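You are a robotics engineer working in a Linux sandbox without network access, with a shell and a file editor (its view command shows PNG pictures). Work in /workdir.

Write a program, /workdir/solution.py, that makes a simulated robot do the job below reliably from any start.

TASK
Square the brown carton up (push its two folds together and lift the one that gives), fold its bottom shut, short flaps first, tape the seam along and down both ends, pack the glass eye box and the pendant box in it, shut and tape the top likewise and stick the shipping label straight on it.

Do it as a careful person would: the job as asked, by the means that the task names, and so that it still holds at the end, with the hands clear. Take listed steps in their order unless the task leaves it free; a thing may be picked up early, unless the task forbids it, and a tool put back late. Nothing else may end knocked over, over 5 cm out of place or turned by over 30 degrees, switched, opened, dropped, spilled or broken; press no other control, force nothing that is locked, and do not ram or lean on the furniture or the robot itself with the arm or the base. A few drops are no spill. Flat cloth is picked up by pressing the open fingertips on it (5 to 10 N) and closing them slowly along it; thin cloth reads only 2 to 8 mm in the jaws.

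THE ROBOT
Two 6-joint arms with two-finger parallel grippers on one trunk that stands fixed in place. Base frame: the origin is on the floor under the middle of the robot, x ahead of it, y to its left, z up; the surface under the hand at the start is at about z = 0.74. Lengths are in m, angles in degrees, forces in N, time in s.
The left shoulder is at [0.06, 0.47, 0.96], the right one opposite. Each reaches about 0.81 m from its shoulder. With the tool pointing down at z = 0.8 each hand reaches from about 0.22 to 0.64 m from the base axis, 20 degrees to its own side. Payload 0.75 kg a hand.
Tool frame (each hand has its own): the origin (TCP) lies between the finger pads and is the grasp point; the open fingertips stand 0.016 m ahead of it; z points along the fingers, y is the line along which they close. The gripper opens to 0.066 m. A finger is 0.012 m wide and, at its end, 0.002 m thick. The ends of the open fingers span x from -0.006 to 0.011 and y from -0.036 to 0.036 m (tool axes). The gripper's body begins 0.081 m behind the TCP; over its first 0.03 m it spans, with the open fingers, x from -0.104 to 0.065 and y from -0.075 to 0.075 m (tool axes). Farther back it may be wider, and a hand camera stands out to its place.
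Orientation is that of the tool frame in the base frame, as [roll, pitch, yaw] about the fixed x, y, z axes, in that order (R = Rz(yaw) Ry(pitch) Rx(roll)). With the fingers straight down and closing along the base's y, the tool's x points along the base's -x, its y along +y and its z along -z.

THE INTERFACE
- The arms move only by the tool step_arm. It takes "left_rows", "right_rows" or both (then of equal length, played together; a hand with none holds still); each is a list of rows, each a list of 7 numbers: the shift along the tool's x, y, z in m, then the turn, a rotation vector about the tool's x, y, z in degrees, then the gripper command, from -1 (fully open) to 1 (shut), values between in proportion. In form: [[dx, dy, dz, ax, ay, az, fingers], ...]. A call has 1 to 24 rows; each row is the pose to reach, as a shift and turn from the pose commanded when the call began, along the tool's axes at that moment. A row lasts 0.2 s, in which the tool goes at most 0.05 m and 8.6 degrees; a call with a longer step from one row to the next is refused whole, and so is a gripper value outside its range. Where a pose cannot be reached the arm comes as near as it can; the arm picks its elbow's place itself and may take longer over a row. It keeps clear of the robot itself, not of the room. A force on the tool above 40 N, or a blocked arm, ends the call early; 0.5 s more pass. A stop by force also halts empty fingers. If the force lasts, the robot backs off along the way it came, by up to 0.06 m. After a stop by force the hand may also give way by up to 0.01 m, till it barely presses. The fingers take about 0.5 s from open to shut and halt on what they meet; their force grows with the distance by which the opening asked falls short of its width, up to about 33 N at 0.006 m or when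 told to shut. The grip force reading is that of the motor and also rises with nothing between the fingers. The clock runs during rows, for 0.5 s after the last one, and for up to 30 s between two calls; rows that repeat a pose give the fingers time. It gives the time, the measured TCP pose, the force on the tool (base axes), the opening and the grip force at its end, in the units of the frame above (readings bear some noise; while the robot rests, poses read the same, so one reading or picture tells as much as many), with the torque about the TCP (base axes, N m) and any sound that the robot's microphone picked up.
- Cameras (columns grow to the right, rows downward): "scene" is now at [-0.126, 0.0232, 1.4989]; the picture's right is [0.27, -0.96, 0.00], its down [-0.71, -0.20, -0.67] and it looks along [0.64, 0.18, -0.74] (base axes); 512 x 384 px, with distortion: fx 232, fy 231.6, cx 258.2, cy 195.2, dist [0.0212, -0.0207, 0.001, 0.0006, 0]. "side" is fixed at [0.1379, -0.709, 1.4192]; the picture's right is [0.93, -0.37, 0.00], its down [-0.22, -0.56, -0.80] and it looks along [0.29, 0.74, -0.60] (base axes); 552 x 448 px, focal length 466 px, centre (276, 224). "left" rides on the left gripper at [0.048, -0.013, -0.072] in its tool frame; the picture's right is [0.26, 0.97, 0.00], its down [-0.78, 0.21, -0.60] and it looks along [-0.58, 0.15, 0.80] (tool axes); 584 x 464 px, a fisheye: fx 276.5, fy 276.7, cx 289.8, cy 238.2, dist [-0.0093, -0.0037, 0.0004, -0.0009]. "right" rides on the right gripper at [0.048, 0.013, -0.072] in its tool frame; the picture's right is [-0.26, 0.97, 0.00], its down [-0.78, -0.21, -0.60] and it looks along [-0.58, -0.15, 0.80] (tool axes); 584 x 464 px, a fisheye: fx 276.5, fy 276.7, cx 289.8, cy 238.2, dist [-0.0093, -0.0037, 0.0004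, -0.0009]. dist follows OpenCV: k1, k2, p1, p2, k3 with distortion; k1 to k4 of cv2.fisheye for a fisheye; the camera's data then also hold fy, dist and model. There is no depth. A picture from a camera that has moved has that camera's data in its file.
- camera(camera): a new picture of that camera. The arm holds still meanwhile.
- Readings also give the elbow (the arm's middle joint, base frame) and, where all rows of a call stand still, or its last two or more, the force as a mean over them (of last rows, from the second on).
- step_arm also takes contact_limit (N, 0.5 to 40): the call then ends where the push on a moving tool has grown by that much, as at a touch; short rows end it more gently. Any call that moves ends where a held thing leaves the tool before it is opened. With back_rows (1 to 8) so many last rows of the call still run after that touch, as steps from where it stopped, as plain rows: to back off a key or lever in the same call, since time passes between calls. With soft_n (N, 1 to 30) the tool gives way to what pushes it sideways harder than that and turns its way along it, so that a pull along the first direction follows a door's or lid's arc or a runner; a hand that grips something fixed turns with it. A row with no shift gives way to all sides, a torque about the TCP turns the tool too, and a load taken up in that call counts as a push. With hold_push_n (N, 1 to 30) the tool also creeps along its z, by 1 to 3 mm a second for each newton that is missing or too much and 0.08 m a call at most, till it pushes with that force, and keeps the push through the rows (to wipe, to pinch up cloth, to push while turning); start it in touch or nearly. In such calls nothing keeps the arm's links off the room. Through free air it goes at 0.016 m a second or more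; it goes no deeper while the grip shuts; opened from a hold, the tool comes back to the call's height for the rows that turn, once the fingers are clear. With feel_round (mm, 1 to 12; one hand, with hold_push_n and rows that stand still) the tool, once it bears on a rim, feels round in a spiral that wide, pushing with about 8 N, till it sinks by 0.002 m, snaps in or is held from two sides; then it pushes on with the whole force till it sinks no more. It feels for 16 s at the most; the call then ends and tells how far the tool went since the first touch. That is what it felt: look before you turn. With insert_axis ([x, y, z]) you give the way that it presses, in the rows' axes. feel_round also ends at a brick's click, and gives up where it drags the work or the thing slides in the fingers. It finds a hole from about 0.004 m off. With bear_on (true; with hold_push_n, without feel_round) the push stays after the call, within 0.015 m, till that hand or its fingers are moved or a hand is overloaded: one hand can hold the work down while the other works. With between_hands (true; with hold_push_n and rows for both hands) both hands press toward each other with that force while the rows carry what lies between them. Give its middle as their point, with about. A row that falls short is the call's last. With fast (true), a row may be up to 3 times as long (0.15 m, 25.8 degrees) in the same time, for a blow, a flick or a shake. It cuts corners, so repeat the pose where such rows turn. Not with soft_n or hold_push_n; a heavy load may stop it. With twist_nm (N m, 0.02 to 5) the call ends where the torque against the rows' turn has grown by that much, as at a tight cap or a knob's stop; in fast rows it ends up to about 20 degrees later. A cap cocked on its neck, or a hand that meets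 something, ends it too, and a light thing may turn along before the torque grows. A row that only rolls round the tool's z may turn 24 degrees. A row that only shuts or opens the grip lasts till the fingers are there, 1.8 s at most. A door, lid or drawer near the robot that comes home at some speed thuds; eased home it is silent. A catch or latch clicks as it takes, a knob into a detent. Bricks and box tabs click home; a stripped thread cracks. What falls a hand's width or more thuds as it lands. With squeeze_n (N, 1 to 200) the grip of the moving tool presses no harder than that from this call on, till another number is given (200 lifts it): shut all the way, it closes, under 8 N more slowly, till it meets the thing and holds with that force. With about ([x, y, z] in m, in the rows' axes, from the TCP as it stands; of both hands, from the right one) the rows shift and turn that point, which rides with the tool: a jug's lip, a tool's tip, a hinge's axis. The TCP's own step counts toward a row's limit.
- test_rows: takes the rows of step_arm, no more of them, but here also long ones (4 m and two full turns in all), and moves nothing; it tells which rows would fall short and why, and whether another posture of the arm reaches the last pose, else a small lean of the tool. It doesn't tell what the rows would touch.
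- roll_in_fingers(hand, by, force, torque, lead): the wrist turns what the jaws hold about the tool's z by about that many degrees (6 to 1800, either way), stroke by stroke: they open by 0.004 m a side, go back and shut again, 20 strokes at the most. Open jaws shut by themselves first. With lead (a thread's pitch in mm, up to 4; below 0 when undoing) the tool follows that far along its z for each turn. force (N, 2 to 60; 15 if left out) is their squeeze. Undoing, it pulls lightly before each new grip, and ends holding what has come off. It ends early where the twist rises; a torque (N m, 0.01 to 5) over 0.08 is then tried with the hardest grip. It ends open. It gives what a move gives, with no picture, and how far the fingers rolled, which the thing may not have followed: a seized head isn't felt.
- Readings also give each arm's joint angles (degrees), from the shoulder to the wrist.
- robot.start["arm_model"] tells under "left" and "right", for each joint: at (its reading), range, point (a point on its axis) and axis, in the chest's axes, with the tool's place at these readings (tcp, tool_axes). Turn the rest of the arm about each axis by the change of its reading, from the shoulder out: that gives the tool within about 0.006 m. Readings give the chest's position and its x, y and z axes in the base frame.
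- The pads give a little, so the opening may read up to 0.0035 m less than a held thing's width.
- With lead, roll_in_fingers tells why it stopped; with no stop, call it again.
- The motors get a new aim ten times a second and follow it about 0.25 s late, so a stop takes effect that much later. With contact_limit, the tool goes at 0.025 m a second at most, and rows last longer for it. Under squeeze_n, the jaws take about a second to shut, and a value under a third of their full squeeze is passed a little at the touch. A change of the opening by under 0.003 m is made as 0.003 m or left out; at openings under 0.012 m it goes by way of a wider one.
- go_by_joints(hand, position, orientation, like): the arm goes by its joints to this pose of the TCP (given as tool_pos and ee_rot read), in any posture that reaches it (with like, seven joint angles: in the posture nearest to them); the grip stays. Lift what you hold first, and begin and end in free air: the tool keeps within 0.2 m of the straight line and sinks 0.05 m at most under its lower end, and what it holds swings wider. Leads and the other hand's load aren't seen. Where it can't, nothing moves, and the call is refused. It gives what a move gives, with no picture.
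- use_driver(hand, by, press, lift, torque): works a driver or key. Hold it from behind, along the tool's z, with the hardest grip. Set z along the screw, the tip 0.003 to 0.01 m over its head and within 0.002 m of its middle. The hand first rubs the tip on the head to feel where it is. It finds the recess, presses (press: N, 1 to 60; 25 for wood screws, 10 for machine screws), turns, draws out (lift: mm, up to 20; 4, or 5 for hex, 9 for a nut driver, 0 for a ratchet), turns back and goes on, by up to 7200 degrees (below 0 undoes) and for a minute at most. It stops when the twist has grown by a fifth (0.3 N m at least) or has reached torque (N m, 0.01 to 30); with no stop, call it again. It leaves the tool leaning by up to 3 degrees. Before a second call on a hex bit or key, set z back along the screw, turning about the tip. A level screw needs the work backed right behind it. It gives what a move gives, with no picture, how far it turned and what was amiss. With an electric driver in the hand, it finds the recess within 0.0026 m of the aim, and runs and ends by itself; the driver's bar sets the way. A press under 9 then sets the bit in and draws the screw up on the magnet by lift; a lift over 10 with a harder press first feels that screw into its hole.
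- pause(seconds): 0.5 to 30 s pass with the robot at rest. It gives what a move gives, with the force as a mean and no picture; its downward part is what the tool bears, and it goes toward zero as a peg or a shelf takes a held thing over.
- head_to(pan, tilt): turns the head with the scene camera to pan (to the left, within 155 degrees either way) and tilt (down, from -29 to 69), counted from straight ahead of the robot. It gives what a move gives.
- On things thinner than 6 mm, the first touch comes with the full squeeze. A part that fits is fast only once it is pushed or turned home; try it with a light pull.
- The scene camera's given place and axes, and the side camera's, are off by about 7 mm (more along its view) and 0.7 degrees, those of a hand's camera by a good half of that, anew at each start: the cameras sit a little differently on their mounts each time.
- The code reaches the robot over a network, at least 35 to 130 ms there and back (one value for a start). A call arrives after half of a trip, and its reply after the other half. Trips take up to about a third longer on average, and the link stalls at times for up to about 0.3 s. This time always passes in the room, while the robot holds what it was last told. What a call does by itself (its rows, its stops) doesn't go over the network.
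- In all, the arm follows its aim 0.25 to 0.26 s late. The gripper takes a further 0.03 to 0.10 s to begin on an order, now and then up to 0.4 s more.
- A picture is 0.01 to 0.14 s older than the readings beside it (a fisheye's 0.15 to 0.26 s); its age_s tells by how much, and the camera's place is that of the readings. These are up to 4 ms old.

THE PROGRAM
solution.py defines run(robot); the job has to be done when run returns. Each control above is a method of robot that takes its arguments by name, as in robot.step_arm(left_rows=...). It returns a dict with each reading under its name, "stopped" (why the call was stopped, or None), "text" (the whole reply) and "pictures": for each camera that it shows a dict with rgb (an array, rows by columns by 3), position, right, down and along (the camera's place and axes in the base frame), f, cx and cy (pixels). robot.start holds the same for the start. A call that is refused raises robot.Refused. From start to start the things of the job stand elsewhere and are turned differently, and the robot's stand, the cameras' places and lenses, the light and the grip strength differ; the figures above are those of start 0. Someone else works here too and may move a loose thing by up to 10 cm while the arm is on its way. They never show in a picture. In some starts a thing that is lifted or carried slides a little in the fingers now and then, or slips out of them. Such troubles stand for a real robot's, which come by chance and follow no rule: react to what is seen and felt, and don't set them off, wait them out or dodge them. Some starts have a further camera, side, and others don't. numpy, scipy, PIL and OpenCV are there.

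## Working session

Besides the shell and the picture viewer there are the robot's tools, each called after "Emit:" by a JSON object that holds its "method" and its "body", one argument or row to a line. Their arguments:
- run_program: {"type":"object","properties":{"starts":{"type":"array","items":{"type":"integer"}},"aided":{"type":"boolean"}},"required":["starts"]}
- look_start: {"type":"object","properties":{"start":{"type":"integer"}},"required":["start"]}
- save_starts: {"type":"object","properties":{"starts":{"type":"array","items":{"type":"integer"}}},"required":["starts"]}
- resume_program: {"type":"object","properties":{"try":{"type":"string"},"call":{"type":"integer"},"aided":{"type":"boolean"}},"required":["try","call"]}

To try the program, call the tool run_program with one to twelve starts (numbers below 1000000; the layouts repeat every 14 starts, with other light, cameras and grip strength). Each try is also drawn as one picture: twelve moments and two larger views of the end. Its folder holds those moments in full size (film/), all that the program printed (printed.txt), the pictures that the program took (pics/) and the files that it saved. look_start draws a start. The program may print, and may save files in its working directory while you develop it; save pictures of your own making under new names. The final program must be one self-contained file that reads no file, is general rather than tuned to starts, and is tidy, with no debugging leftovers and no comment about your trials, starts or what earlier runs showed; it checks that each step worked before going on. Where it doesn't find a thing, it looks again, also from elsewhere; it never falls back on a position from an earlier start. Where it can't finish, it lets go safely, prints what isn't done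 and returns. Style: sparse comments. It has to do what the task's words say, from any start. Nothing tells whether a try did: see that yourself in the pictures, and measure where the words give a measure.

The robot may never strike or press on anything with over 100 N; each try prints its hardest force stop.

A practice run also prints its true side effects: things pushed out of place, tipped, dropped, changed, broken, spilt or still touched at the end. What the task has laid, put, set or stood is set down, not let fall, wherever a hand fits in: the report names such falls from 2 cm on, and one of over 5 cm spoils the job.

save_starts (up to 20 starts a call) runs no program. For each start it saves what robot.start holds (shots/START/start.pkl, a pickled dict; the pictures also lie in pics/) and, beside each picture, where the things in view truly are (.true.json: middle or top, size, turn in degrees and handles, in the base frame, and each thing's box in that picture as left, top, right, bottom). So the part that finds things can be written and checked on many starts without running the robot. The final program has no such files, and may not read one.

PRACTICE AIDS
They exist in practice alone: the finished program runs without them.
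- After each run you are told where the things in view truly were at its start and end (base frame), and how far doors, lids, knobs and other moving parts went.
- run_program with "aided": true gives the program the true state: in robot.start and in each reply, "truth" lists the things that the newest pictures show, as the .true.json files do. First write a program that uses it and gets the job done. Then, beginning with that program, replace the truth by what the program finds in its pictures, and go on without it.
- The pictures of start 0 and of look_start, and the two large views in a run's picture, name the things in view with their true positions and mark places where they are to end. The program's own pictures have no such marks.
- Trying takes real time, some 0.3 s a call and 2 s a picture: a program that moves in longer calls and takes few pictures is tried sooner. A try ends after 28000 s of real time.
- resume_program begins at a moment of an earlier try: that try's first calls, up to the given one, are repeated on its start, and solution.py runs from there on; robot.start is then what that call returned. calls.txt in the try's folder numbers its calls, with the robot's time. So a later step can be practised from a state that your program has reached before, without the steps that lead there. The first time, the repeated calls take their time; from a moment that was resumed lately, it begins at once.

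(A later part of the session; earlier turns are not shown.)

Emit:
{"method": "run_program", "body": {
  "starts": [30,35,38,39,17,40,37,32],
  "aided": true
}}

```text
start 30: the program ran to its end; ended at 1568 s after 923 calls; force stops 0; side effects: none; picture: runs/109_start30/film.png
truly, at the start (base frame, m): brown carton middle [0.308, 0.085, 0.742], turned -88.0 degrees; glass eye box middle [0.254, 0.326, 0.765], turned -88.0 degrees; brown carton inside top [0.271, 0.084, 0.836], turned -88.0 degrees; pendant box middle [0.361, 0.31, 0.76], turned -102.0 degrees; shipping label middle [0.508, 0.294, 0.815], turned -114.0 degrees; brown carton left wall middle [0.307, 0.097, 0.749], turned to 2.0 degrees (shut 90.0, open 0.0); brown carton left bottom flap middle [0.221, 0.095, 0.749], turned to 0.0 degrees (shut 90.0, open 0.0); brown carton front bottom flap middle [0.218, 0.082, 0.742], turned to 0.0 degrees (shut 90.0, open 0.0); brown carton back wall middle [0.313, -0.1, 0.752], turned to 178.0 degrees (shut 90.0, open 0.0); brown carton left top flap middle [0.394, 0.1, 0.749], turned to 0.0 degrees (shut 90.0, open 0.0); brown carton back bottom flap middle [0.223, -0.103, 0.752], turned to 0.0 degrees (shut 90.0, open 0.0); brown carton front top flap middle [0.398, 0.087, 0.742], turned to 0.0 degrees (shut 90.0, open 0.0); brown carton back top flap middle [0.403, -0.098, 0.752], turned to 0.0 degrees (shut 90.0, open 0.0); label feeder middle [0.531, 0.283, 0.777], turned -114.0 degrees; red tape gun middle [0.414, -0.314, 0.769], turned 3.0 degrees
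truly, at the end (base frame, m): brown carton middle [0.438, -0.003, 0.785], turned -42.0 degrees; glass eye box middle [0.332, -0.047, 0.772], turned -126.0 degrees; brown carton inside top [0.375, -0.073, 0.748], turned -42.0 degrees; pendant box middle [0.389, -0.107, 0.767], turned 48.0 degrees; shipping label middle [0.408, -0.043, 0.83], turned -133.0 degrees; red tape gun middle [0.402, -0.283, 0.769], turned 17.0 degrees; brown carton back top flap middle [0.346, -0.111, 0.828], turned to 89.9 degrees (shut 90.0, open 0.0); brown carton back wall middle [0.315, -0.146, 0.785], turned to 91.5 degrees (shut 90.0, open 0.0); brown carton right top flap middle [0.42, -0.116, 0.824], turned to 90.0 degrees (shut 90.0, open 0.0); brown carton right wall middle [0.455, -0.147, 0.785], turned to 88.5 degrees (shut 90.0, open 0.0); label feeder middle [0.531, 0.283, 0.777], turned -114.0 degrees; brown carton left top flap middle [0.333, -0.034, 0.824], turned to 90.0 degrees (shut 90.0, open 0.0); brown carton back bottom flap middle [0.346, -0.111, 0.742], turned to 90.0 degrees (shut 90.0, open 0.0); brown carton front top flap middle [0.406, -0.038, 0.828], turned to 90.2 degrees (shut 90.0, open 0.0); brown carton right bottom flap middle [0.42, -0.116, 0.745], turned to 89.8 degrees (shut 90.0, open 0.0); brown carton left wall middle [0.297, -0.003, 0.785], turned to 88.5 degrees (shut 90.0, open 0.0)
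truly, parts that move: brown carton left wall turns from 90 (shut) to 0 (open) degrees: 2 at the start, 2 to 135 on the way, 88.5 at the end; brown carton left bottom flap turns from 90 (shut) to 0 (open) degrees: 0 at the start, -41.5 to 97.2 on the way, 89.7 at the end; brown carton front bottom flap turns from 90 (shut) to 0 (open) degrees: 0 at the start, -0.8 to 90.4 on the way, 90 at the end; brown carton back wall turns from 90 (shut) to 0 (open) degrees: 178 at the start, 45 to 178 on the way, 91.5 at the end; brown carton left top flap turns from 90 (shut) to 0 (open) degrees: 0 at the start, -41 to 94.4 on the way, 90 at the end; brown carton back bottom flap turns from 90 (shut) to 0 (open) degrees: 0 at the start, -4.7 to 90.3 on the way, 90 at the end; brown carton front top flap turns from 90 (shut) to 0 (open) degrees: 0 at the start, -2.2 to 90.3 on the way, 90.2 at the end; brown carton back top flap turns from 90 (shut) to 0 (open) degrees: 0 at the start, -6.1 to 90.3 on the way, 89.9 at the end

start 35: the program ran to its end; ended at 668 s after 404 calls; force stops 2, the hardest at 40 N; side effects: carton back bottom is still touched; carton front bottom is still touched; parcel gun is still touched; picture: runs/109_start35/film.png
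truly, at the start (base frame, m): glass eye box middle [0.28, 0.204, 0.765], turned -91.0 degrees; brown carton inside top [0.375, -0.028, 0.836], turned -90.0 degrees; pendant box middle [0.386, 0.237, 0.76], turned -66.0 degrees; shipping label middle [0.51, 0.18, 0.815], turned -90.0 degrees; brown carton left bottom flap middle [0.326, -0.015, 0.749], turned to 0.0 degrees (shut 90.0, open 0.0); brown carton front bottom flap middle [0.322, -0.028, 0.742], turned to 0.0 degrees (shut 90.0, open 0.0); brown carton left wall middle [0.412, -0.015, 0.749], turned to 2.0 degrees (shut 90.0, open 0.0); brown carton back bottom flap middle [0.322, -0.212, 0.752], turned to 0.0 degrees (shut 90.0, open 0.0); brown carton back wall middle [0.412, -0.212, 0.752], turned to 178.0 degrees (shut 90.0, open 0.0); brown carton left top flap middle [0.498, -0.015, 0.749], turned to 0.0 degrees (shut 90.0, open 0.0); brown carton front top flap middle [0.502, -0.028, 0.742], turned to 0.0 degrees (shut 90.0, open 0.0); brown carton back top flap middle [0.502, -0.212, 0.752], turned to 0.0 degrees (shut 90.0, open 0.0); brown carton right top flap middle [0.498, -0.225, 0.745], turned to -0.0 degrees (shut 90.0, open 0.0); label feeder middle [0.536, 0.18, 0.777], turned -90.0 degrees; red tape gun middle [0.474, -0.426, 0.769], turned 10.0 degrees
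truly, at the end (base frame, m): brown carton middle [0.326, -0.13, 0.876], turned -34.0 degrees; glass eye box middle [0.28, 0.204, 0.765], turned -91.0 degrees; brown carton inside top [0.378, -0.051, 0.914], turned -34.0 degrees; pendant box middle [0.386, 0.237, 0.76], turned -66.0 degrees; shipping label middle [0.51, 0.18, 0.815], turned -90.0 degrees; brown carton left bottom flap middle [0.33, -0.021, 0.916], turned to 89.7 degrees (shut 90.0, open 0.0); brown carton front bottom flap middle [0.352, -0.091, 0.922], turned to 87.1 degrees (shut 90.0, open 0.0); brown carton left wall middle [0.291, 0.006, 0.876], turned to 87.9 degrees (shut 90.0, open 0.0); brown carton back bottom flap middle [0.409, -0.016, 0.921], turned to 88.9 degrees (shut 90.0, open 0.0); red tape gun middle [0.609, -0.283, 0.863], turned 131.0 degrees; brown carton right bottom flap middle [0.431, -0.085, 0.916], turned to 89.7 degrees (shut 90.0, open 0.0); brown carton back wall middle [0.435, 0.024, 0.876], turned to 92.1 degrees (shut 90.0, open 0.0); brown carton left top flap middle [0.291, 0.006, 0.79], turned to 0.0 degrees (shut 90.0, open 0.0); brown carton right wall middle [0.47, -0.112, 0.876], turned to 87.9 degrees (shut 90.0, open 0.0); brown carton front top flap middle [0.326, -0.129, 0.786], turned to 1.7 degrees (shut 90.0, open 0.0); brown carton back top flap middle [0.435, 0.024, 0.786], turned to -0.2 degrees (shut 90.0, open 0.0)
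truly, parts that move: brown carton left bottom flap turns from 90 (shut) to 0 (open) degrees: 0 at the start, -41.6 to 94.7 on the way, 89.7 at the end; brown carton front bottom flap turns from 90 (shut) to 0 (open) degrees: 0 at the start, -1.4 to 90.5 on the way, 87.1 at the end; brown carton left wall turns from 90 (shut) to 0 (open) degrees: 2 at the start, 2 to 135 on the way, 87.9 at the end; brown carton back bottom flap turns from 90 (shut) to 0 (open) degrees: 0 at the start, -5.5 to 90.3 on the way, 88.9 at the end; brown carton back wall turns from 90 (shut) to 0 (open) degrees: 178 at the start, 45 to 178 on the way, 92.1 at the end; brown carton left top flap turns from 90 (shut) to 0 (open) degrees: 0 at the start, 0 to 0 on the way, 0 at the end; brown carton front top flap turns from 90 (shut) to 0 (open) degrees: 0 at the start, -2.5 to 5.6 on the way, 1.7 at the end; brown carton back top flap turns from 90 (shut) to 0 (open) degrees: 0 at the start, -2.6 to 3.5 on the way, -0.2 at the end

start 38: the program ran to its end; ended at 1411 s after 851 calls; force stops 0; side effects: none; picture: runs/109_start38/film.png
truly, at the start (base frame, m): brown carton middle [0.446, -0.042, 0.742], turned -91.0 degrees; glass eye box middle [0.362, 0.175, 0.765], turned -86.0 degrees; brown carton inside top [0.409, -0.041, 0.836], turned -91.0 degrees; pendant box middle [0.45, 0.18, 0.76], turned -93.0 degrees; shipping label middle [0.56, 0.18, 0.815], turned -90.0 degrees; brown carton left bottom flap middle [0.36, -0.028, 0.749], turned to 0.0 degrees (shut 90.0, open 0.0); brown carton front bottom flap middle [0.356, -0.04, 0.742], turned to 0.0 degrees (shut 90.0, open 0.0); brown carton back bottom flap middle [0.353, -0.225, 0.752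], turned to 0.0 degrees (shut 90.0, open 0.0); brown carton left wall middle [0.446, -0.029, 0.749], turned to 2.0 degrees (shut 90.0, open 0.0); brown carton back wall middle [0.443, -0.226, 0.752], turned to 178.0 degrees (shut 90.0, open 0.0); brown carton left top flap middle [0.532, -0.03, 0.749], turned to 0.0 degrees (shut 90.0, open 0.0); brown carton front top flap middle [0.536, -0.043, 0.742], turned to 0.0 degrees (shut 90.0, open 0.0); brown carton back top flap middle [0.533, -0.228, 0.752], turned to 0.0 degrees (shut 90.0, open 0.0); label feeder middle [0.586, 0.18, 0.777], turned -90.0 degrees; red tape gun middle [0.524, -0.426, 0.769], turned 10.0 degrees
truly, at the end (base frame, m): brown carton middle [0.363, 0.019, 0.785], turned 7.0 degrees; glass eye box middle [0.331, -0.092, 0.772], turned -78.0 degrees; brown carton inside top [0.374, -0.075, 0.748], turned 7.0 degrees; pendant box middle [0.409, -0.081, 0.767], turned 98.0 degrees; shipping label middle [0.56, 0.18, 0.815], turned -90.0 degrees; brown carton left top flap middle [0.317, -0.08, 0.824], turned to 89.9 degrees (shut 90.0, open 0.0); brown carton right top flap middle [0.436, -0.069, 0.824], turned to 89.9 degrees (shut 90.0, open 0.0); brown carton front top flap middle [0.368, -0.028, 0.828], turned to 90.2 degrees (shut 90.0, open 0.0); brown carton back top flap middle [0.385, -0.121, 0.828], turned to 90.2 degrees (shut 90.0, open 0.0); brown carton left wall middle [0.27, -0.087, 0.785], turned to 88.0 degrees (shut 90.0, open 0.0); brown carton right wall middle [0.483, -0.062, 0.785], turned to 88.0 degrees (shut 90.0, open 0.0); brown carton back wall middle [0.39, -0.168, 0.785], turned to 92.0 degrees (shut 90.0, open 0.0); brown carton left bottom flap middle [0.317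, -0.08, 0.745], turned to 89.7 degrees (shut 90.0, open 0.0); brown carton right bottom flap middle [0.436, -0.069, 0.745], turned to 89.7 degrees (shut 90.0, open 0.0); brown carton front bottom flap middle [0.368, -0.028, 0.742], turned to 90.0 degrees (shut 90.0, open 0.0); brown carton back bottom flap middle [0.385, -0.121, 0.742], turned to 90.0 degrees (shut 90.0, open 0.0)
truly, parts that move: brown carton left bottom flap turns from 90 (shut) to 0 (open) degrees: 0 at the start, -40.8 to 95.2 on the way, 89.7 at the end; brown carton front bottom flap turns from 90 (shut) to 0 (open) degrees: 0 at the start, -0.9 to 90.3 on the way, 90 at the end; brown carton back bottom flap turns from 90 (shut) to 0 (open) degrees: 0 at the start, -6.2 to 90.3 on the way, 90 at the end; brown carton left wall turns from 90 (shut) to 0 (open) degrees: 2 at the start, 2 to 135 on the way, 88 at the end; brown carton back wall turns from 90 (shut) to 0 (open) degrees: 178 at the start, 45 to 178 on the way, 92 at the end; brown carton left top flap turns from 90 (shut) to 0 (open) degrees: 0 at the start, -42 to 93.9 on the way, 89.9 at the end; brown carton front top flap turns from 90 (shut) to 0 (open) degrees: 0 at the start, -3 to 90.3 on the way, 90.2 at the end; brown carton back top flap turns from 90 (shut) to 0 (open) degrees: 0 at the start, -6.1 to 90.3 on the way, 90.2 at the end

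start 39: the program ran to its end; ended at 961 s after 577 calls; force stops 0; side effects: none; picture: runs/109_start39/film.png
truly, at the start (base frame, m): brown carton middle [0.502, -0.06, 0.742], turned -90.0 degrees; glass eye box middle [0.341, 0.203, 0.765], turned 64.0 degrees; brown carton inside top [0.465, -0.06, 0.836], turned -90.0 degrees; pendant box middle [0.44, 0.172, 0.76], turned -98.0 degrees; shipping label middle [0.533, 0.218, 0.815], turned -90.0 degrees; brown carton left bottom flap middle [0.416, -0.047, 0.749], turned to 0.0 degrees (shut 90.0, open 0.0); brown carton front bottom flap middle [0.412, -0.06, 0.742], turned to 0.0 degrees (shut 90.0, open 0.0); label feeder middle [0.559, 0.218, 0.777], turned -90.0 degrees; brown carton back bottom flap middle [0.411, -0.245, 0.752], turned to 0.0 degrees (shut 90.0, open 0.0); brown carton left wall middle [0.502, -0.048, 0.749], turned to 2.0 degrees (shut 90.0, open 0.0); brown carton back wall middle [0.501, -0.245, 0.752], turned to 178.0 degrees (shut 90.0, open 0.0)
truly, at the end (base frame, m): brown carton middle [0.377, 0.059, 0.876], turned 143.0 degrees; glass eye box middle [0.341, 0.203, 0.765], turned 64.0 degrees; brown carton inside top [0.32, -0.017, 0.914], turned 143.0 degrees; pendant box middle [0.44, 0.172, 0.76], turned -98.0 degrees; shipping label middle [0.533, 0.218, 0.815], turned -90.0 degrees; brown carton back bottom flap middle [0.287, -0.051, 0.92], turned to 90.0 degrees (shut 90.0, open 0.0); brown carton right bottom flap middle [0.269, 0.02, 0.916], turned to 89.8 degrees (shut 90.0, open 0.0); brown carton back wall middle [0.258, -0.088, 0.876], turned to 92.1 degrees (shut 90.0, open 0.0); brown carton left bottom flap middle [0.366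, -0.05, 0.916], turned to 89.7 degrees (shut 90.0, open 0.0); brown carton front bottom flap middle [0.349, 0.021, 0.92], turned to 90.0 degrees (shut 90.0, open 0.0); brown carton right wall middle [0.232, 0.049, 0.876], turned to 87.9 degrees (shut 90.0, open 0.0); brown carton left wall middle [0.403, -0.079, 0.876], turned to 87.9 degrees (shut 90.0, open 0.0); brown carton back top flap middle [0.259, -0.088, 0.786], turned to 1.0 degrees (shut 90.0, open 0.0); brown carton right top flap middle [0.232, 0.049, 0.79], turned to -0.0 degrees (shut 90.0, open 0.0); brown carton left top flap middle [0.403, -0.079, 0.79], turned to -0.0 degrees (shut 90.0, open 0.0); brown carton front top flap middle [0.377, 0.059, 0.786], turned to -0.3 degrees (shut 90.0, open 0.0)
truly, parts that move: brown carton left bottom flap turns from 90 (shut) to 0 (open) degrees: 0 at the start, -40.2 to 97.2 on the way, 89.7 at the end; brown carton front bottom flap turns from 90 (shut) to 0 (open) degrees: 0 at the start, -2.5 to 90.4 on the way, 90 at the end; brown carton back bottom flap turns from 90 (shut) to 0 (open) degrees: 0 at the start, -4 to 90.3 on the way, 90 at the end; brown carton left wall turns from 90 (shut) to 0 (open) degrees: 2 at the start, 2 to 135 on the way, 87.9 at the end; brown carton back wall turns from 90 (shut) to 0 (open) degrees: 178 at the start, 45 to 178 on the way, 92.1 at the end; brown carton back top flap turns from 90 (shut) to 0 (open) degrees: 0 at the start, -2.2 to 5.1 on the way, 1 at the end; brown carton right bottom flap turns from 90 (shut) to 0 (open) degrees: -0 at the start, -40.7 to 94.2 on the way, 89.8 at the end; brown carton left top flap turns from 90 (shut) to 0 (open) degrees: 0 at the start, 0 to 0 on the way, -0 at the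 end

start 17: the program ran to its end; ended at 1407 s after 864 calls; force stops 0; side effects: none; picture: runs/109_start17/film.png
truly, at the start (base frame, m): brown carton middle [0.408, -0.042, 0.742], turned -76.0 degrees; glass eye box middle [0.307, 0.154, 0.765], turned -81.0 degrees; brown carton inside top [0.372, -0.051, 0.836], turned -76.0 degrees; pendant box middle [0.402, 0.176, 0.76], turned -92.0 degrees; shipping label middle [0.559, 0.195, 0.815], turned -115.0 degrees; brown carton left bottom flap middle [0.321, -0.05, 0.749], turned to 0.0 degrees (shut 90.0, open 0.0); brown carton front bottom flap middle [0.32, -0.063, 0.742], turned to 0.0 degrees (shut 90.0, open 0.0); brown carton left wall middle [0.405, -0.03, 0.749], turned to 2.0 degrees (shut 90.0, open 0.0); brown carton back bottom flap middle [0.364, -0.243, 0.752], turned to 0.0 degrees (shut 90.0, open 0.0); brown carton right bottom flap middle [0.371, -0.254, 0.745], turned to -0.0 degrees (shut 90.0, open 0.0); brown carton back wall middle [0.451, -0.222, 0.752], turned to 178.0 degrees (shut 90.0, open 0.0); label feeder middle [0.583, 0.185, 0.777], turned -115.0 degrees; brown carton left top flap middle [0.489, -0.009, 0.749], turned to 0.0 degrees (shut 90.0, open 0.0); brown carton right wall middle [0.454, -0.234, 0.745], turned to 2.0 degrees (shut 90.0, open 0.0); brown carton front top flap middle [0.495, -0.021, 0.742], turned to 0.0 degrees (shut 90.0, open 0.0); brown carton back top flap middle [0.539, -0.2, 0.752], turned to 0.0 degrees (shut 90.0, open 0.0)
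truly, at the end (base frame, m): brown carton middle [0.442, -0.007, 0.785], turned -44.0 degrees; glass eye box middle [0.327, -0.06, 0.772], turned -136.0 degrees; brown carton inside top [0.376, -0.074, 0.748], turned -44.0 degrees; pendant box middle [0.396, -0.104, 0.767], turned -134.0 degrees; shipping label middle [0.41, -0.044, 0.83], turned -134.0 degrees; brown carton back top flap middle [0.347, -0.112, 0.828], turned to 90.0 degrees (shut 90.0, open 0.0); brown carton back wall middle [0.314, -0.145, 0.785], turned to 91.7 degrees (shut 90.0, open 0.0); brown carton right top flap middle [0.42, -0.119, 0.824], turned to 90.0 degrees (shut 90.0, open 0.0); brown carton right wall middle [0.455, -0.151, 0.785], turned to 88.3 degrees (shut 90.0, open 0.0); brown carton left top flap middle [0.336, -0.033, 0.824], turned to 90.0 degrees (shut 90.0, open 0.0); brown carton back bottom flap middle [0.347, -0.112, 0.742], turned to 90.0 degrees (shut 90.0, open 0.0); brown carton front top flap middle [0.409, -0.04, 0.828], turned to 90.3 degrees (shut 90.0, open 0.0); brown carton right bottom flap middle [0.42, -0.119, 0.745], turned to 89.8 degrees (shut 90.0, open 0.0); brown carton left wall middle [0.301, -0.002, 0.785], turned to 88.3 degrees (shut 90.0, open 0.0); red tape gun middle [0.579, -0.441, 0.769], turned 14.0 degrees; brown carton left bottom flap middle [0.336, -0.033, 0.745], turned to 89.7 degrees (shut 90.0, open 0.0)
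truly, parts that move: brown carton left bottom flap turns from 90 (shut) to 0 (open) degrees: 0 at the start, -40.8 to 94.2 on the way, 89.7 at the end; brown carton front bottom flap turns from 90 (shut) to 0 (open) degrees: 0 at the start, -1 to 90.4 on the way, 90 at the end; brown carton left wall turns from 90 (shut) to 0 (open) degrees: 2 at the start, 2 to 135 on the way, 88.3 at the end; brown carton back bottom flap turns from 90 (shut) to 0 (open) degrees: 0 at the start, -6.8 to 90.3 on the way, 90 at the end; brown carton right bottom flap turns from 90 (shut) to 0 (open) degrees: -0 at the start, -40.5 to 95.3 on the way, 89.8 at the end; brown carton back wall turns from 90 (shut) to 0 (open) degrees: 178 at the start, 45 to 178 on the way, 91.7 at the end; brown carton left top flap turns from 90 (shut) to 0 (open) degrees: 0 at the start, -40.2 to 95.7 on the way, 90 at the end; brown carton right wall turns from 90 (shut) to 0 (open) degrees: 2 at the start, 2 to 135 on the way, 88.3 at the end

start 40: the program ran to its end; ended at 858 s after 515 calls; force stops 0; side effects: none; picture: runs/109_start40/film.png
truly, at the start (base frame, m): brown carton middle [0.412, -0.028, 0.742], turned -90.0 degrees; glass eye box middle [0.29, 0.163, 0.765], turned -104.0 degrees; brown carton inside top [0.375, -0.028, 0.836], turned -90.0 degrees; pendant box middle [0.4, 0.18, 0.76], turned -93.0 degrees; shipping label middle [0.51, 0.18, 0.815], turned -90.0 degrees; label feeder middle [0.536, 0.18, 0.777], turned -90.0 degrees; brown carton back bottom flap middle [0.322, -0.212, 0.752], turned to 0.0 degrees (shut 90.0, open 0.0); brown carton left bottom flap middle [0.326, -0.015, 0.749], turned to 0.0 degrees (shut 90.0, open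 0.0); brown carton front bottom flap middle [0.322, -0.028, 0.742], turned to 0.0 degrees (shut 90.0, open 0.0); brown carton back wall middle [0.412, -0.212, 0.752], turned to 178.0 degrees (shut 90.0, open 0.0); brown carton left wall middle [0.412, -0.015, 0.749], turned to 2.0 degrees (shut 90.0, open 0.0); brown carton right bottom flap middle [0.326, -0.225, 0.745], turned to -0.0 degrees (shut 90.0, open 0.0); brown carton right wall middle [0.412, -0.225, 0.745], turned to 2.0 degrees (shut 90.0, open 0.0); brown carton left top flap middle [0.498, -0.015, 0.749], turned to 0.0 degrees (shut 90.0, open 0.0); brown carton back top flap middle [0.502, -0.212, 0.752], turned to 0.0 degrees (shut 90.0, open 0.0); brown carton front top flap middle [0.502, -0.028, 0.742], turned to 0.0 degrees (shut 90.0, open 0.0)
truly, at the end (base frame, m): glass eye box middle [0.29, 0.163, 0.765], turned -104.0 degrees; brown carton inside top [0.35, -0.044, 0.914], turned 139.0 degrees; pendant box middle [0.4, 0.182, 0.76], turned -93.0 degrees; shipping label middle [0.51, 0.18, 0.815], turned -90.0 degrees; brown carton right wall middle [0.268, 0.026, 0.876], turned to 89.5 degrees (shut 90.0, open 0.0); brown carton right bottom flap middle [0.303, -0.005, 0.916], turned to 89.8 degrees (shut 90.0, open 0.0); brown carton back bottom flap middle [0.318, -0.079, 0.92], turned to 90.0 degrees (shut 90.0, open 0.0); brown carton front bottom flap middle [0.38, -0.008, 0.92], turned to 90.1 degrees (shut 90.0, open 0.0); brown carton right top flap middle [0.268, 0.026, 0.79], turned to 0.0 degrees (shut 90.0, open 0.0); brown carton back wall middle [0.287, -0.115, 0.876], turned to 90.5 degrees (shut 90.0, open 0.0); brown carton left bottom flap middle [0.395, -0.082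, 0.916], turned to 89.8 degrees (shut 90.0, open 0.0); red tape gun middle [0.377, -0.356, 0.767], turned 38.0 degrees; brown carton left wall middle [0.43, -0.113, 0.876], turned to 89.5 degrees (shut 90.0, open 0.0); brown carton back top flap middle [0.287, -0.115, 0.786], turned to 0.5 degrees (shut 90.0, open 0.0); brown carton front top flap middle [0.411, 0.027, 0.786], turned to 0.4 degrees (shut 90.0, open 0.0); brown carton left top flap middle [0.43, -0.113, 0.79], turned to -0.0 degrees (shut 90.0, open 0.0)
truly, parts that move: brown carton back bottom flap turns from 90 (shut) to 0 (open) degrees: 0 at the start, -4.6 to 90.3 on the way, 90 at the end; brown carton left bottom flap turns from 90 (shut) to 0 (open) degrees: 0 at the start, -39.8 to 97.4 on the way, 89.8 at the end; brown carton front bottom flap turns from 90 (shut) to 0 (open) degrees: 0 at the start, -0.5 to 90.4 on the way, 90.1 at the end; brown carton back wall turns from 90 (shut) to 0 (open) degrees: 178 at the start, 45 to 178 on the way, 90.5 at the end; brown carton left wall turns from 90 (shut) to 0 (open) degrees: 2 at the start, 2 to 135 on the way, 89.5 at the end; brown carton right bottom flap turns from 90 (shut) to 0 (open) degrees: -0 at the start, -41.1 to 93.6 on the way, 89.8 at the end; brown carton right wall turns from 90 (shut) to 0 (open) degrees: 2 at the start, 2 to 135 on the way, 89.5 at the end; brown carton left top flap turns from 90 (shut) to 0 (open) degrees: 0 at the start, 0 to 0 on the way, -0 at the end

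start 37: the program ran to its end; ended at 473 s after 269 calls; force stops 0; side effects: carton back bottom is still touched; carton front bottom is still touched; picture: runs/109_start37/film.png
truly, at the start (base frame, m): brown carton middle [0.362, -0.028, 0.742], turned -90.0 degrees; glass eye box middle [0.26, 0.268, 0.765], turned 105.0 degrees; brown carton inside top [0.325, -0.028, 0.836], turned -90.0 degrees; pendant box middle [0.298, 0.153, 0.76], turned 164.0 degrees; shipping label middle [0.46, 0.18, 0.815], turned -90.0 degrees; brown carton left wall middle [0.362, -0.015, 0.749], turned to 2.0 degrees (shut 90.0, open 0.0); brown carton left bottom flap middle [0.276, -0.015, 0.749], turned to 0.0 degrees (shut 90.0, open 0.0); brown carton front bottom flap middle [0.272, -0.028, 0.742], turned to 0.0 degrees (shut 90.0, open 0.0); brown carton left top flap middle [0.448, -0.015, 0.749], turned to 0.0 degrees (shut 90.0, open 0.0); brown carton front top flap middle [0.452, -0.028, 0.742], turned to 0.0 degrees (shut 90.0, open 0.0); brown carton back wall middle [0.362, -0.212, 0.752], turned to 178.0 degrees (shut 90.0, open 0.0); brown carton back bottom flap middle [0.272, -0.212, 0.752], turned to 0.0 degrees (shut 90.0, open 0.0); brown carton right wall middle [0.362, -0.225, 0.745], turned to 2.0 degrees (shut 90.0, open 0.0); brown carton back top flap middle [0.452, -0.212, 0.752], turned to 0.0 degrees (shut 90.0, open 0.0); brown carton right bottom flap middle [0.276, -0.225, 0.745], turned to -0.0 degrees (shut 90.0, open 0.0); brown carton right top flap middle [0.448, -0.225, 0.745], turned to -0.0 degrees (shut 90.0, open 0.0)
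truly, at the end (base frame, m): brown carton middle [0.318, -0.143, 0.876], turned -44.0 degrees; glass eye box middle [0.26, 0.268, 0.765], turned 105.0 degrees; brown carton inside top [0.383, -0.075, 0.914], turned -44.0 degrees; pendant box middle [0.299, 0.154, 0.76], turned 166.0 degrees; shipping label middle [0.46, 0.18, 0.815], turned -90.0 degrees; brown carton left bottom flap middle [0.341, -0.037, 0.916], turned to 89.7 degrees (shut 90.0, open 0.0); brown carton left wall middle [0.308, -0.003, 0.876], turned to 87.9 degrees (shut 90.0, open 0.0); brown carton front bottom flap middle [0.35, -0.109, 0.924], turned to 84.9 degrees (shut 90.0, open 0.0); brown carton back bottom flap middle [0.42, -0.045, 0.923], turned to 86.4 degrees (shut 90.0, open 0.0); brown carton right bottom flap middle [0.43, -0.117, 0.916], turned to 89.7 degrees (shut 90.0, open 0.0); brown carton back wall middle [0.452, -0.011, 0.876], turned to 92.1 degrees (shut 90.0, open 0.0); brown carton left top flap middle [0.308, -0.003, 0.79], turned to 0.0 degrees (shut 90.0, open 0.0); brown carton right wall middle [0.462, -0.151, 0.876], turned to 87.9 degrees (shut 90.0, open 0.0); brown carton front top flap middle [0.32, -0.141, 0.786], turned to 3.3 degrees (shut 90.0, open 0.0); brown carton back top flap middle [0.453, -0.01, 0.786], turned to -1.8 degrees (shut 90.0, open 0.0); brown carton right top flap middle [0.462, -0.15, 0.79], turned to 1.0 degrees (shut 90.0, open 0.0)
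truly, parts that move: brown carton left wall turns from 90 (shut) to 0 (open) degrees: 2 at the start, 2 to 135 on the way, 87.9 at the end; brown carton left bottom flap turns from 90 (shut) to 0 (open) degrees: 0 at the start, -40.6 to 92.9 on the way, 89.7 at the end; brown carton front bottom flap turns from 90 (shut) to 0 (open) degrees: 0 at the start, -1 to 90.3 on the way, 84.9 at the end; brown carton left top flap turns from 90 (shut) to 0 (open) degrees: 0 at the start, 0 to 0 on the way, 0 at the end; brown carton front top flap turns from 90 (shut) to 0 (open) degrees: 0 at the start, -3.3 to 4.1 on the way, 3.3 at the end; brown carton back wall turns from 90 (shut) to 0 (open) degrees: 178 at the start, 45 to 178 on the way, 92.1 at the end; brown carton back bottom flap turns from 90 (shut) to 0 (open) degrees: 0 at the start, -3.2 to 90.3 on the way, 86.4 at the end; brown carton right wall turns from 90 (shut) to 0 (open) degrees: 2 at the start, 2 to 135 on the way, 87.9 at the end

start 32: the program ran to its end; ended at 815 s after 491 calls; force stops 0; side effects: none; picture: runs/109_start32/film.png
truly, at the start (base frame, m): brown carton middle [0.392, -0.062, 0.742], turned -97.0 degrees; glass eye box middle [0.315, 0.233, 0.765], turned -82.0 degrees; brown carton inside top [0.355, -0.058, 0.836], turned -97.0 degrees; pendant box middle [0.407, 0.163, 0.76], turned -105.0 degrees; shipping label middle [0.53, 0.163, 0.815], turned -98.0 degrees; label feeder middle [0.556, 0.16, 0.777], turned -98.0 degrees; brown carton left bottom flap middle [0.308, -0.039, 0.749], turned to 0.0 degrees (shut 90.0, open 0.0); brown carton left wall middle [0.394, -0.05, 0.749], turned to 2.0 degrees (shut 90.0, open 0.0); brown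 carton front bottom flap middle [0.303, -0.051, 0.742], turned to 0.0 degrees (shut 90.0, open 0.0); brown carton back bottom flap middle [0.279, -0.234, 0.752], turned to 0.0 degrees (shut 90.0, open 0.0); brown carton back wall middle [0.369, -0.246, 0.752], turned to 178.0 degrees (shut 90.0, open 0.0); brown carton right bottom flap middle [0.282, -0.247, 0.745], turned to -0.0 degrees (shut 90.0, open 0.0); brown carton right wall middle [0.367, -0.259, 0.745], turned to 2.0 degrees (shut 90.0, open 0.0); brown carton left top flap middle [0.479, -0.061, 0.749], turned to 0.0 degrees (shut 90.0, open 0.0); brown carton front top flap middle [0.482, -0.074, 0.742], turned to 0.0 degrees (shut 90.0, open 0.0); brown carton back top flap middle [0.458, -0.257, 0.752], turned to 0.0 degrees (shut 90.0, open 0.0)
truly, at the end (base frame, m): brown carton middle [0.327, -0.144, 0.876], turned -39.0 degrees; glass eye box middle [0.315, 0.233, 0.765], turned -82.0 degrees; brown carton inside top [0.387, -0.071, 0.914], turned -39.0 degrees; pendant box middle [0.466, 0.184, 0.76], turned -103.0 degrees; shipping label middle [0.53, 0.163, 0.815], turned -98.0 degrees; brown carton left bottom flap middle [0.342, -0.036, 0.916], turned to 89.7 degrees (shut 90.0, open 0.0); brown carton left wall middle [0.306, -0.006, 0.876], turned to 87.9 degrees (shut 90.0, open 0.0); brown carton front bottom flap middle [0.357, -0.108, 0.92], turned to 89.4 degrees (shut 90.0, open 0.0); brown carton back bottom flap middle [0.422, -0.038, 0.92], turned to 90.0 degrees (shut 90.0, open 0.0); brown carton right bottom flap middle [0.437, -0.109, 0.916], turned to 89.8 degrees (shut 90.0, open 0.0); brown carton back wall middle [0.451, -0.002, 0.876], turned to 92.1 degrees (shut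 90.0, open 0.0); red tape gun middle [0.455, -0.431, 0.769], turned 6.0 degrees; brown carton left top flap middle [0.306, -0.006, 0.79], turned to -0.0 degrees (shut 90.0, open 0.0); brown carton right wall middle [0.472, -0.14, 0.876], turned to 87.9 degrees (shut 90.0, open 0.0); brown carton front top flap middle [0.328, -0.143, 0.786], turned to 1.4 degrees (shut 90.0, open 0.0); brown carton back top flap middle [0.451, -0.002, 0.786], turned to -0.2 degrees (shut 90.0, open 0.0)
truly, parts that move: brown carton left bottom flap turns from 90 (shut) to 0 (open) degrees: 0 at the start, -41 to 94.9 on the way, 89.7 at the end; brown carton left wall turns from 90 (shut) to 0 (open) degrees: 2 at the start, 2 to 135 on the way, 87.9 at the end; brown carton front bottom flap turns from 90 (shut) to 0 (open) degrees: 0 at the start, -1.1 to 90.3 on the way, 89.4 at the end; brown carton back bottom flap turns from 90 (shut) to 0 (open) degrees: 0 at the start, -4.2 to 90.3 on the way, 90 at the end; brown carton back wall turns from 90 (shut) to 0 (open) degrees: 178 at the start, 45 to 178 on the way, 92.1 at the end; brown carton right bottom flap turns from 90 (shut) to 0 (open) degrees: -0 at the start, -40.7 to 94.8 on the way, 89.8 at the end; brown carton right wall turns from 90 (shut) to 0 (open) degrees: 2 at the start, 2 to 135 on the way, 87.9 at the end; brown carton left top flap turns from 90 (shut) to 0 (open) degrees: 0 at the start, 0 to 0 on the way, -0 at the end
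```

```bash
cd /workdir; ./errs 109; for s in 30 35 38 39 17 40 37 32; do echo "== $s"; grep -E "^STEP|RETRY" runs/109_start$s/log.txt | sed -E 's/^STEP ([0-9]+).*/[\1]/; s/RETRY (the )?//; s/; trying again.*//; s/\(the readings.*//' | tr '\n' ' ' | sed -E 's/(\[[0-9]+\] )+(\[[0-9]+\] )/\2/g' | cut -c1-600; echo; done
```

```text
109_start17 18 stick_label 
109_start30 18 stick_label 
109_start32 5 tape_half ('stopped in row 6 (right hand): the held thing left the tool; the commanded pose is now the measured one') tape_half:1618 persist:902 attempt:1604 take_gun:1477 shift:320 move:317 line:313 play:1849 play
109_start35 5 tape_half ('stopped in row 4 (right hand): the force on the tool passed its limit at 40 N (') tape_half:1618 persist:901 recover:1611 disarm:1500 put_gun_back:1486 travel:1024 travel:380 play:1849 play:304
109_start37 5 tape_half ('the tape gun is not to be seen') tape_half:1618 persist:901 recover:1611 disarm:1504 look_all_over:930 find:916
109_start38 15 half_turn ('the carton does not stay put') half_turn:1451 slide_to:1445 persist:902 stroke:1427 hover:944
109_start39 7 tape_half ('stopped in row 3 (right hand): the held thing left the tool; the commanded pose is now the measured one') tape_half:1618 persist:901 recover:1611 disarm:1500 put_gun_back:1487 move:317 line:313 play:184
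109_start40 7 tape_half ('the tape gun is not to be seen') tape_half:1618 persist:901 recover:1611 disarm:1504 look_all_over:930 find:916
== 30
[7] tape gun hangs askew [14] tape gun hangs askew [16] tape did not take on the end wall tape gun hangs askew [18] 

== 35
[5] tape did not take on the end wall tape did not take on the end wall tape did not come over the rim stopped in row 3 (right hand): the force on the tool passed its limit at 40 N  stopped in row 4 (right hand): the arm was blocked; the commanded pose is now the measured one 

== 38
[7] tape gun hangs askew tape did not tear off where it should tape did not take on the end wall [15] carton does not stay put carton does not stay put carton does not stay put 

== 39
[7] stopped in row 7 (right hand): the held thing left the tool; the commanded pose is now the measured one tape did not take on the end wall tape did not take on the end wall tape did not take on the end wall stopped in row 2 (right hand): the arm was blocked; the commanded pose is now the measured one 

== 17
[7] tape did not come over the rim [9] glass eye box does not stay put [18] 

== 40
[7] stopped in row 5 (right hand): the held thing left the tool; the commanded pose is now the measured one tape did not take on the end wall stopped in row 23 (right hand): the held thing left the tool; the commanded pose is now the measured one tape gun is not to be seen tape gun is not to be seen tape gun is not to be seen tape gun is not to be seen tape gun is not to be seen tape gun is not to be seen 

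== 37
[5] stopped in row 23 (right hand): the held thing left the tool; the commanded pose is now the measured one tape gun is not to be seen tape gun is not to be seen tape gun is not to be seen tape gun is not to be seen 

== 32
[1] carton is not to be seen [5] tape did not tear off where it should tape did not take on the end wall tape gun hangs askew tape did not take on the end wall tape did not take on the end wall 
```

```bash
cd /workdir; sed -n '/^STEP 5 /,$p' runs/109_start37/log.txt | grep -v detour | cut -c1-170 | head -60
```

```text
STEP 5 tape_half
191 373s r(366,-451,905) e0,-3,-2 r0 F0,0,1 w51.9  
  SEE 192 r q0.80/0.38 Gun (422,-424,769) y10 | e-2,2 a-0.1
193 374s r(366,-451,835) e0,-3,0 r0 F0,0,2 w51.9  
194 376s r(366,-449,835) e0,0,-1 r0 F-1,-1,1 w51.9  
195 377s r(366,-451,836) e-3,0,-3 r1 F-1,1,-2 w51.9  
196 378s r(368,-451,837) e1,-1,0 r0 F-1,1,0 w51.9  
  SEE 197 r q0.80/0.33 Gun (425,-422,769) y10 | e1,4 a0.0
198 379s r(369,-449,805) e-2,-1,0 r0 F1,0,2 w51.9  
199 381s r(369,-449,765) e-1,0,0 r0 F-1,0,2 w51.9  
200 384s r(369,-449,765) e-1,0,-1 r0 F0,-2,4 w21.7  
201 386s r(369,-449,805) e1,0,-1 r1 F1,0,-6 w22.0  
202 388s r(354,-449,925) e-3,0,-3 r1 F2,0,-8 w21.7  
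203 390s r(339,-449,1045) e-3,0,-3 r1 F1,0,-6 w21.7  
204 396s r(446,-352,1116) e0,0,0 r0 F1,0,2 w0.0 # thud stopped in row 23 (right hand): the held thing left the tool; the commanded pose is now the measured one
RETRY stopped in row 23 (right hand): the held thing left the tool; the commanded pose is now the measured one; trying again bring_gun:1537 travel:1024 travel:380 play:18
205 397s r(446,-352,1116) e2,1,7 r1 F-2,0,-2 w0.0  
206 399s r(428,-368,1169) e-2,1,6 r1 F1,1,-2 w0.0  
208 404s r(300,-330,1050) e-1,0,0 r0 F4,0,1 w65.8  
209 405s r(300,-330,1050) e-1,-1,0 r0 F3,1,2 w65.8  
  SEE 210 REJECTED s q0.00/0.00 
  SEE 211 REJECTED s q0.00/0.00 
  SEE 213 REJECTED s q0.00/0.00 
  SEE 215 REJECTED s q0.00/0.00 
  SEE 217 REJECTED s q0.00/0.00 
RETRY the tape gun is not to be seen; trying again disarm:1504 look_all_over:930
218 415s r(300,-330,1050) e-1,-1,-1 r0 F1,0,1 w65.8  
219 416s r(293,-335,1109) e-1,0,2 r0 F1,1,-2 w65.8  
220 418s r(300,-330,1050) e-1,-2,1 r0 F-1,0,2 w65.8  
221 419s r(300,-330,1050) e-1,-1,-1 r0 F0,-1,2 w65.8  
  SEE 223 REJECTED s q0.00/0.00 
  SEE 224 REJECTED s q0.00/0.00 
  SEE 226 REJECTED s q0.00/0.00 
  SEE 228 REJECTED s q0.00/0.00 
  SEE 230 REJECTED s q0.00/0.00 
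RETRY the tape gun is not to be seen; trying again disarm:1504 look_all_over:930
231 430s r(300,-330,1050) e-1,-1,-2 r0 F1,-1,0 w65.8  
232 432s r(293,-335,1109) e-3,-1,2 r1 F1,0,-1 w65.8  
233 433s r(300,-330,1050) e1,1,1 r0 F0,0,2 w65.8  
234 434s r(300,-330,1050) e0,1,0 r1 F0,-1,2 w65.8  
  SEE 236 REJECTED s q0.00/0.00 
  SEE 237 REJECTED s q0.00/0.00 
  SEE 239 REJECTED s q0.00/0.00 
  SEE 241 REJECTED s q0.00/0.00 
  SEE 243 REJECTED s q0.00/0.00 
RETRY the tape gun is not to be seen; trying again disarm:1504 look_all_over:930
244 445s r(300,-330,1050) e0,0,-2 r1 F0,0,0 w65.8  
245 447s r(293,-335,1109) e0,-1,3 r1 F0,0,-2 w65.8  
246 448s r(300,-330,1050) e-1,-2,0 r0 F-1,0,2 w65.8  
247 449s r(300,-330,1050) e-1,-2,-1 r1 F-1,0,1 w65.8  
  SEE 249 REJECTED s q0.00/0.00 
  SEE 250 REJECTED s q0.00/0.00 
  SEE 252 REJECTED s q0.00/0.00 
  SEE 254 REJECTED s q0.00/0.00 
  SEE 256 REJECTED s q0.00/0.00 
RETRY the tape gun is not to be seen; trying again disarm:1504 look_all_over:930
257 460s r(300,-330,1050) e-1,-2,-3 r1 F-1,0,1 w65.8  
258 462s r(293,-335,1109) e-1,-1,1 r1 F0,1,-3 w65.8  
259 463s r(300,-330,1050) e-3,-3,2 r0 F0,-1,1 w65.8  
260 464s r(300,-330,1050) e-3,-2,0 r0 F0,-1,2 w65.8  
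```

View /workdir/runs/109_start37/film.png

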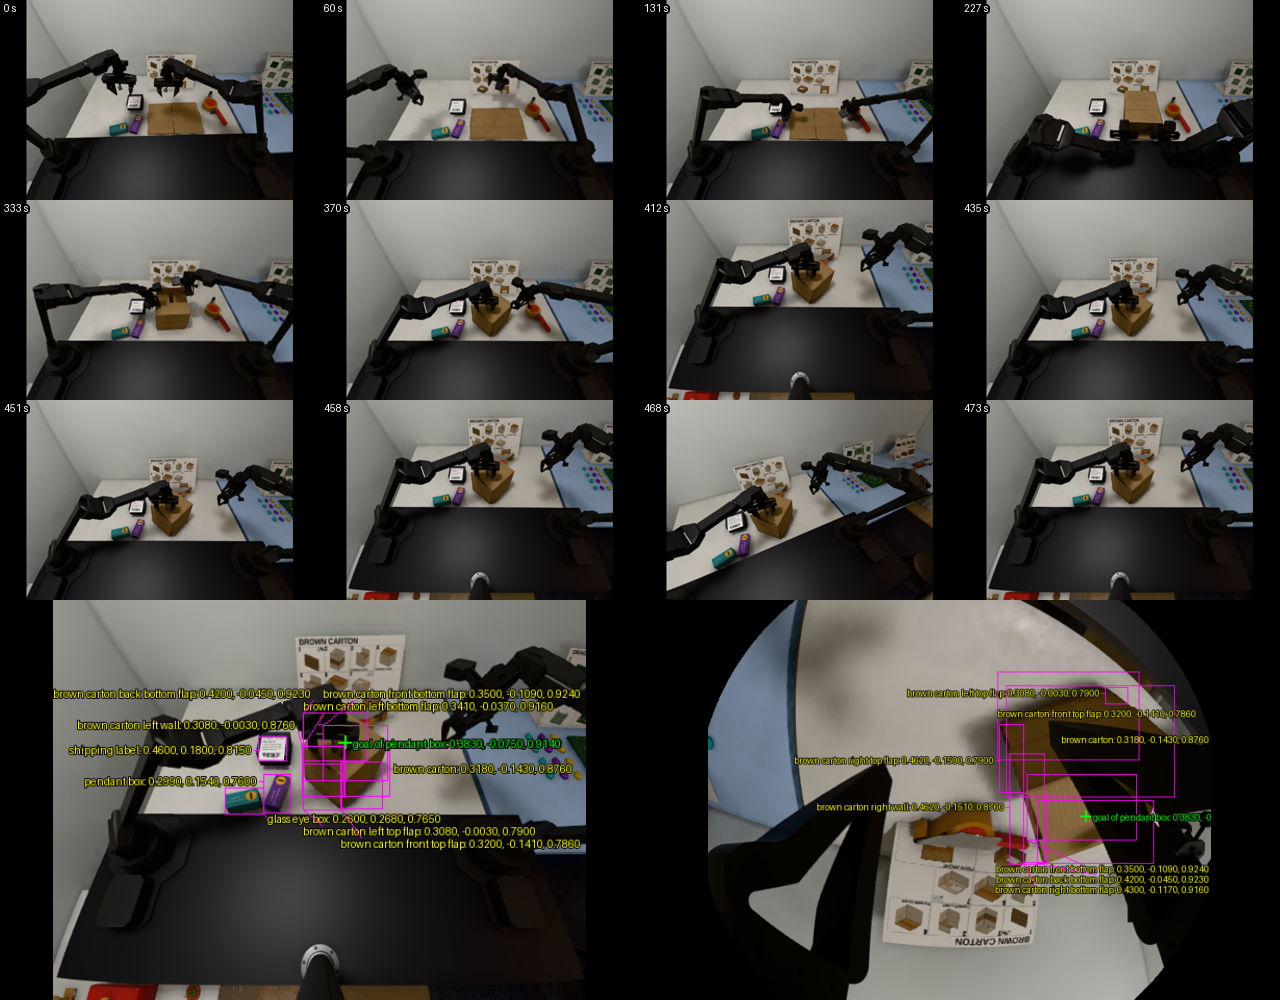

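```bash
cd /workdir; for d in runs/098_start* runs/099_start* runs/109_start*; do n=$(grep -c "Gun (.*" $d/log.txt); t=$(grep -E "^[0-9]+ .* r\(.*w2[0-9]\.[0-9] " $d/log.txt | wc -l); echo -n "${d#runs/}:$t "; grep -B1 -E "(RETRY|ERROR).*(held thing left|gun is not in the jaws)" $d/log.txt | grep -v "^--" | sed -E 's/stopped in row ([0-9]+).*measured one.?.?.?/row\1/; s/ trying again//; s/(travel|play|line|move|shift|persist|attempt|tape_half|<lambda>):[0-9]+ ?//g; s/ e[-0-9,]+ r[0-9]+ F[-0-9,]+//; s/RETRY//' | paste - - | cut -c1-130 | sed 's/^/\n    /' | tr -d '\n' | sed 's/    /\n    /g'; echo; done | grep -v "^$" | awk '/^[0-9]/{printf "%s%s", (p?"\n":" "), $0; p=0; next}{printf "\n%s",$0; p=1}'
```

```text
 098_start10:47  098_start11:41  098_start12:0  098_start13:19  098_start2:0  098_start3:0  098_start4:66  098_start5:15  098_start6:5  098_start7:5  098_start8:5  098_start9:90  099_start1:194  099_start10:22  099_start11:24 
    235 457s r(534,-418,835) w51.9  	 the tape gun is not in the jaws; disarm:1478 put_gun_back:1466 check_gun:1460
     238 463s r(534,-418,835) w51.9  	 the tape gun is not in the jaws; disarm:1478 put_gun_back:1466 check_gun:1460
     241 470s r(534,-418,835) w51.9  	 the tape gun is not in the jaws; disarm:1478 put_gun_back:1466 check_gun:1460
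     244 476s r(534,-418,835) w51.9  	ERROR Trouble('the tape gun is not in the jaws') disarm:1478 put_gun_back:1466 check_gun:1460 che
099_start13:132  099_start17:169  099_start18:90  099_start2:0  099_start23:194 
    427 762s r(426,-373,1096) w0.0 # thud row19	 row19rying again bring_gun:1515
     766 1341s r(376,-451,784) w0.0  row6	 row6rying again settle:339 
099_start26:221  099_start5:144  099_start6:119 
    307 563s r(479,-428,1044) w0.0 # thud row7	 row7rying again disarm:1478 put_gun_back:1464 
099_start7:24  109_start17:169  109_start30:200  109_start32:129 
    491 815s r(408,-445,897) w0.0  row6	ERROR Trouble('row6take_gun:1477 
109_start35:103  109_start37:4 
    204 396s r(446,-352,1116) w0.0 # thud row23	 row23rying again bring_gun:1537 
109_start38:175  109_start39:138 
    306 552s r(522,-423,925) w0.0  row7	 row7rying again take_gun:1477
     577 961s r(530,-426,967) w0.0 # thud row3	ERROR Trouble('row3recover:1611 disarm:1500 put_gun_back:1487 
109_start40:97 
    299 551s r(409,-437,1059) w0.0 # thud row5	 row5rying again bring_gun:1537
     431 754s r(449,-426,1065) w0.0 # thud row23	 row23rying again 
```

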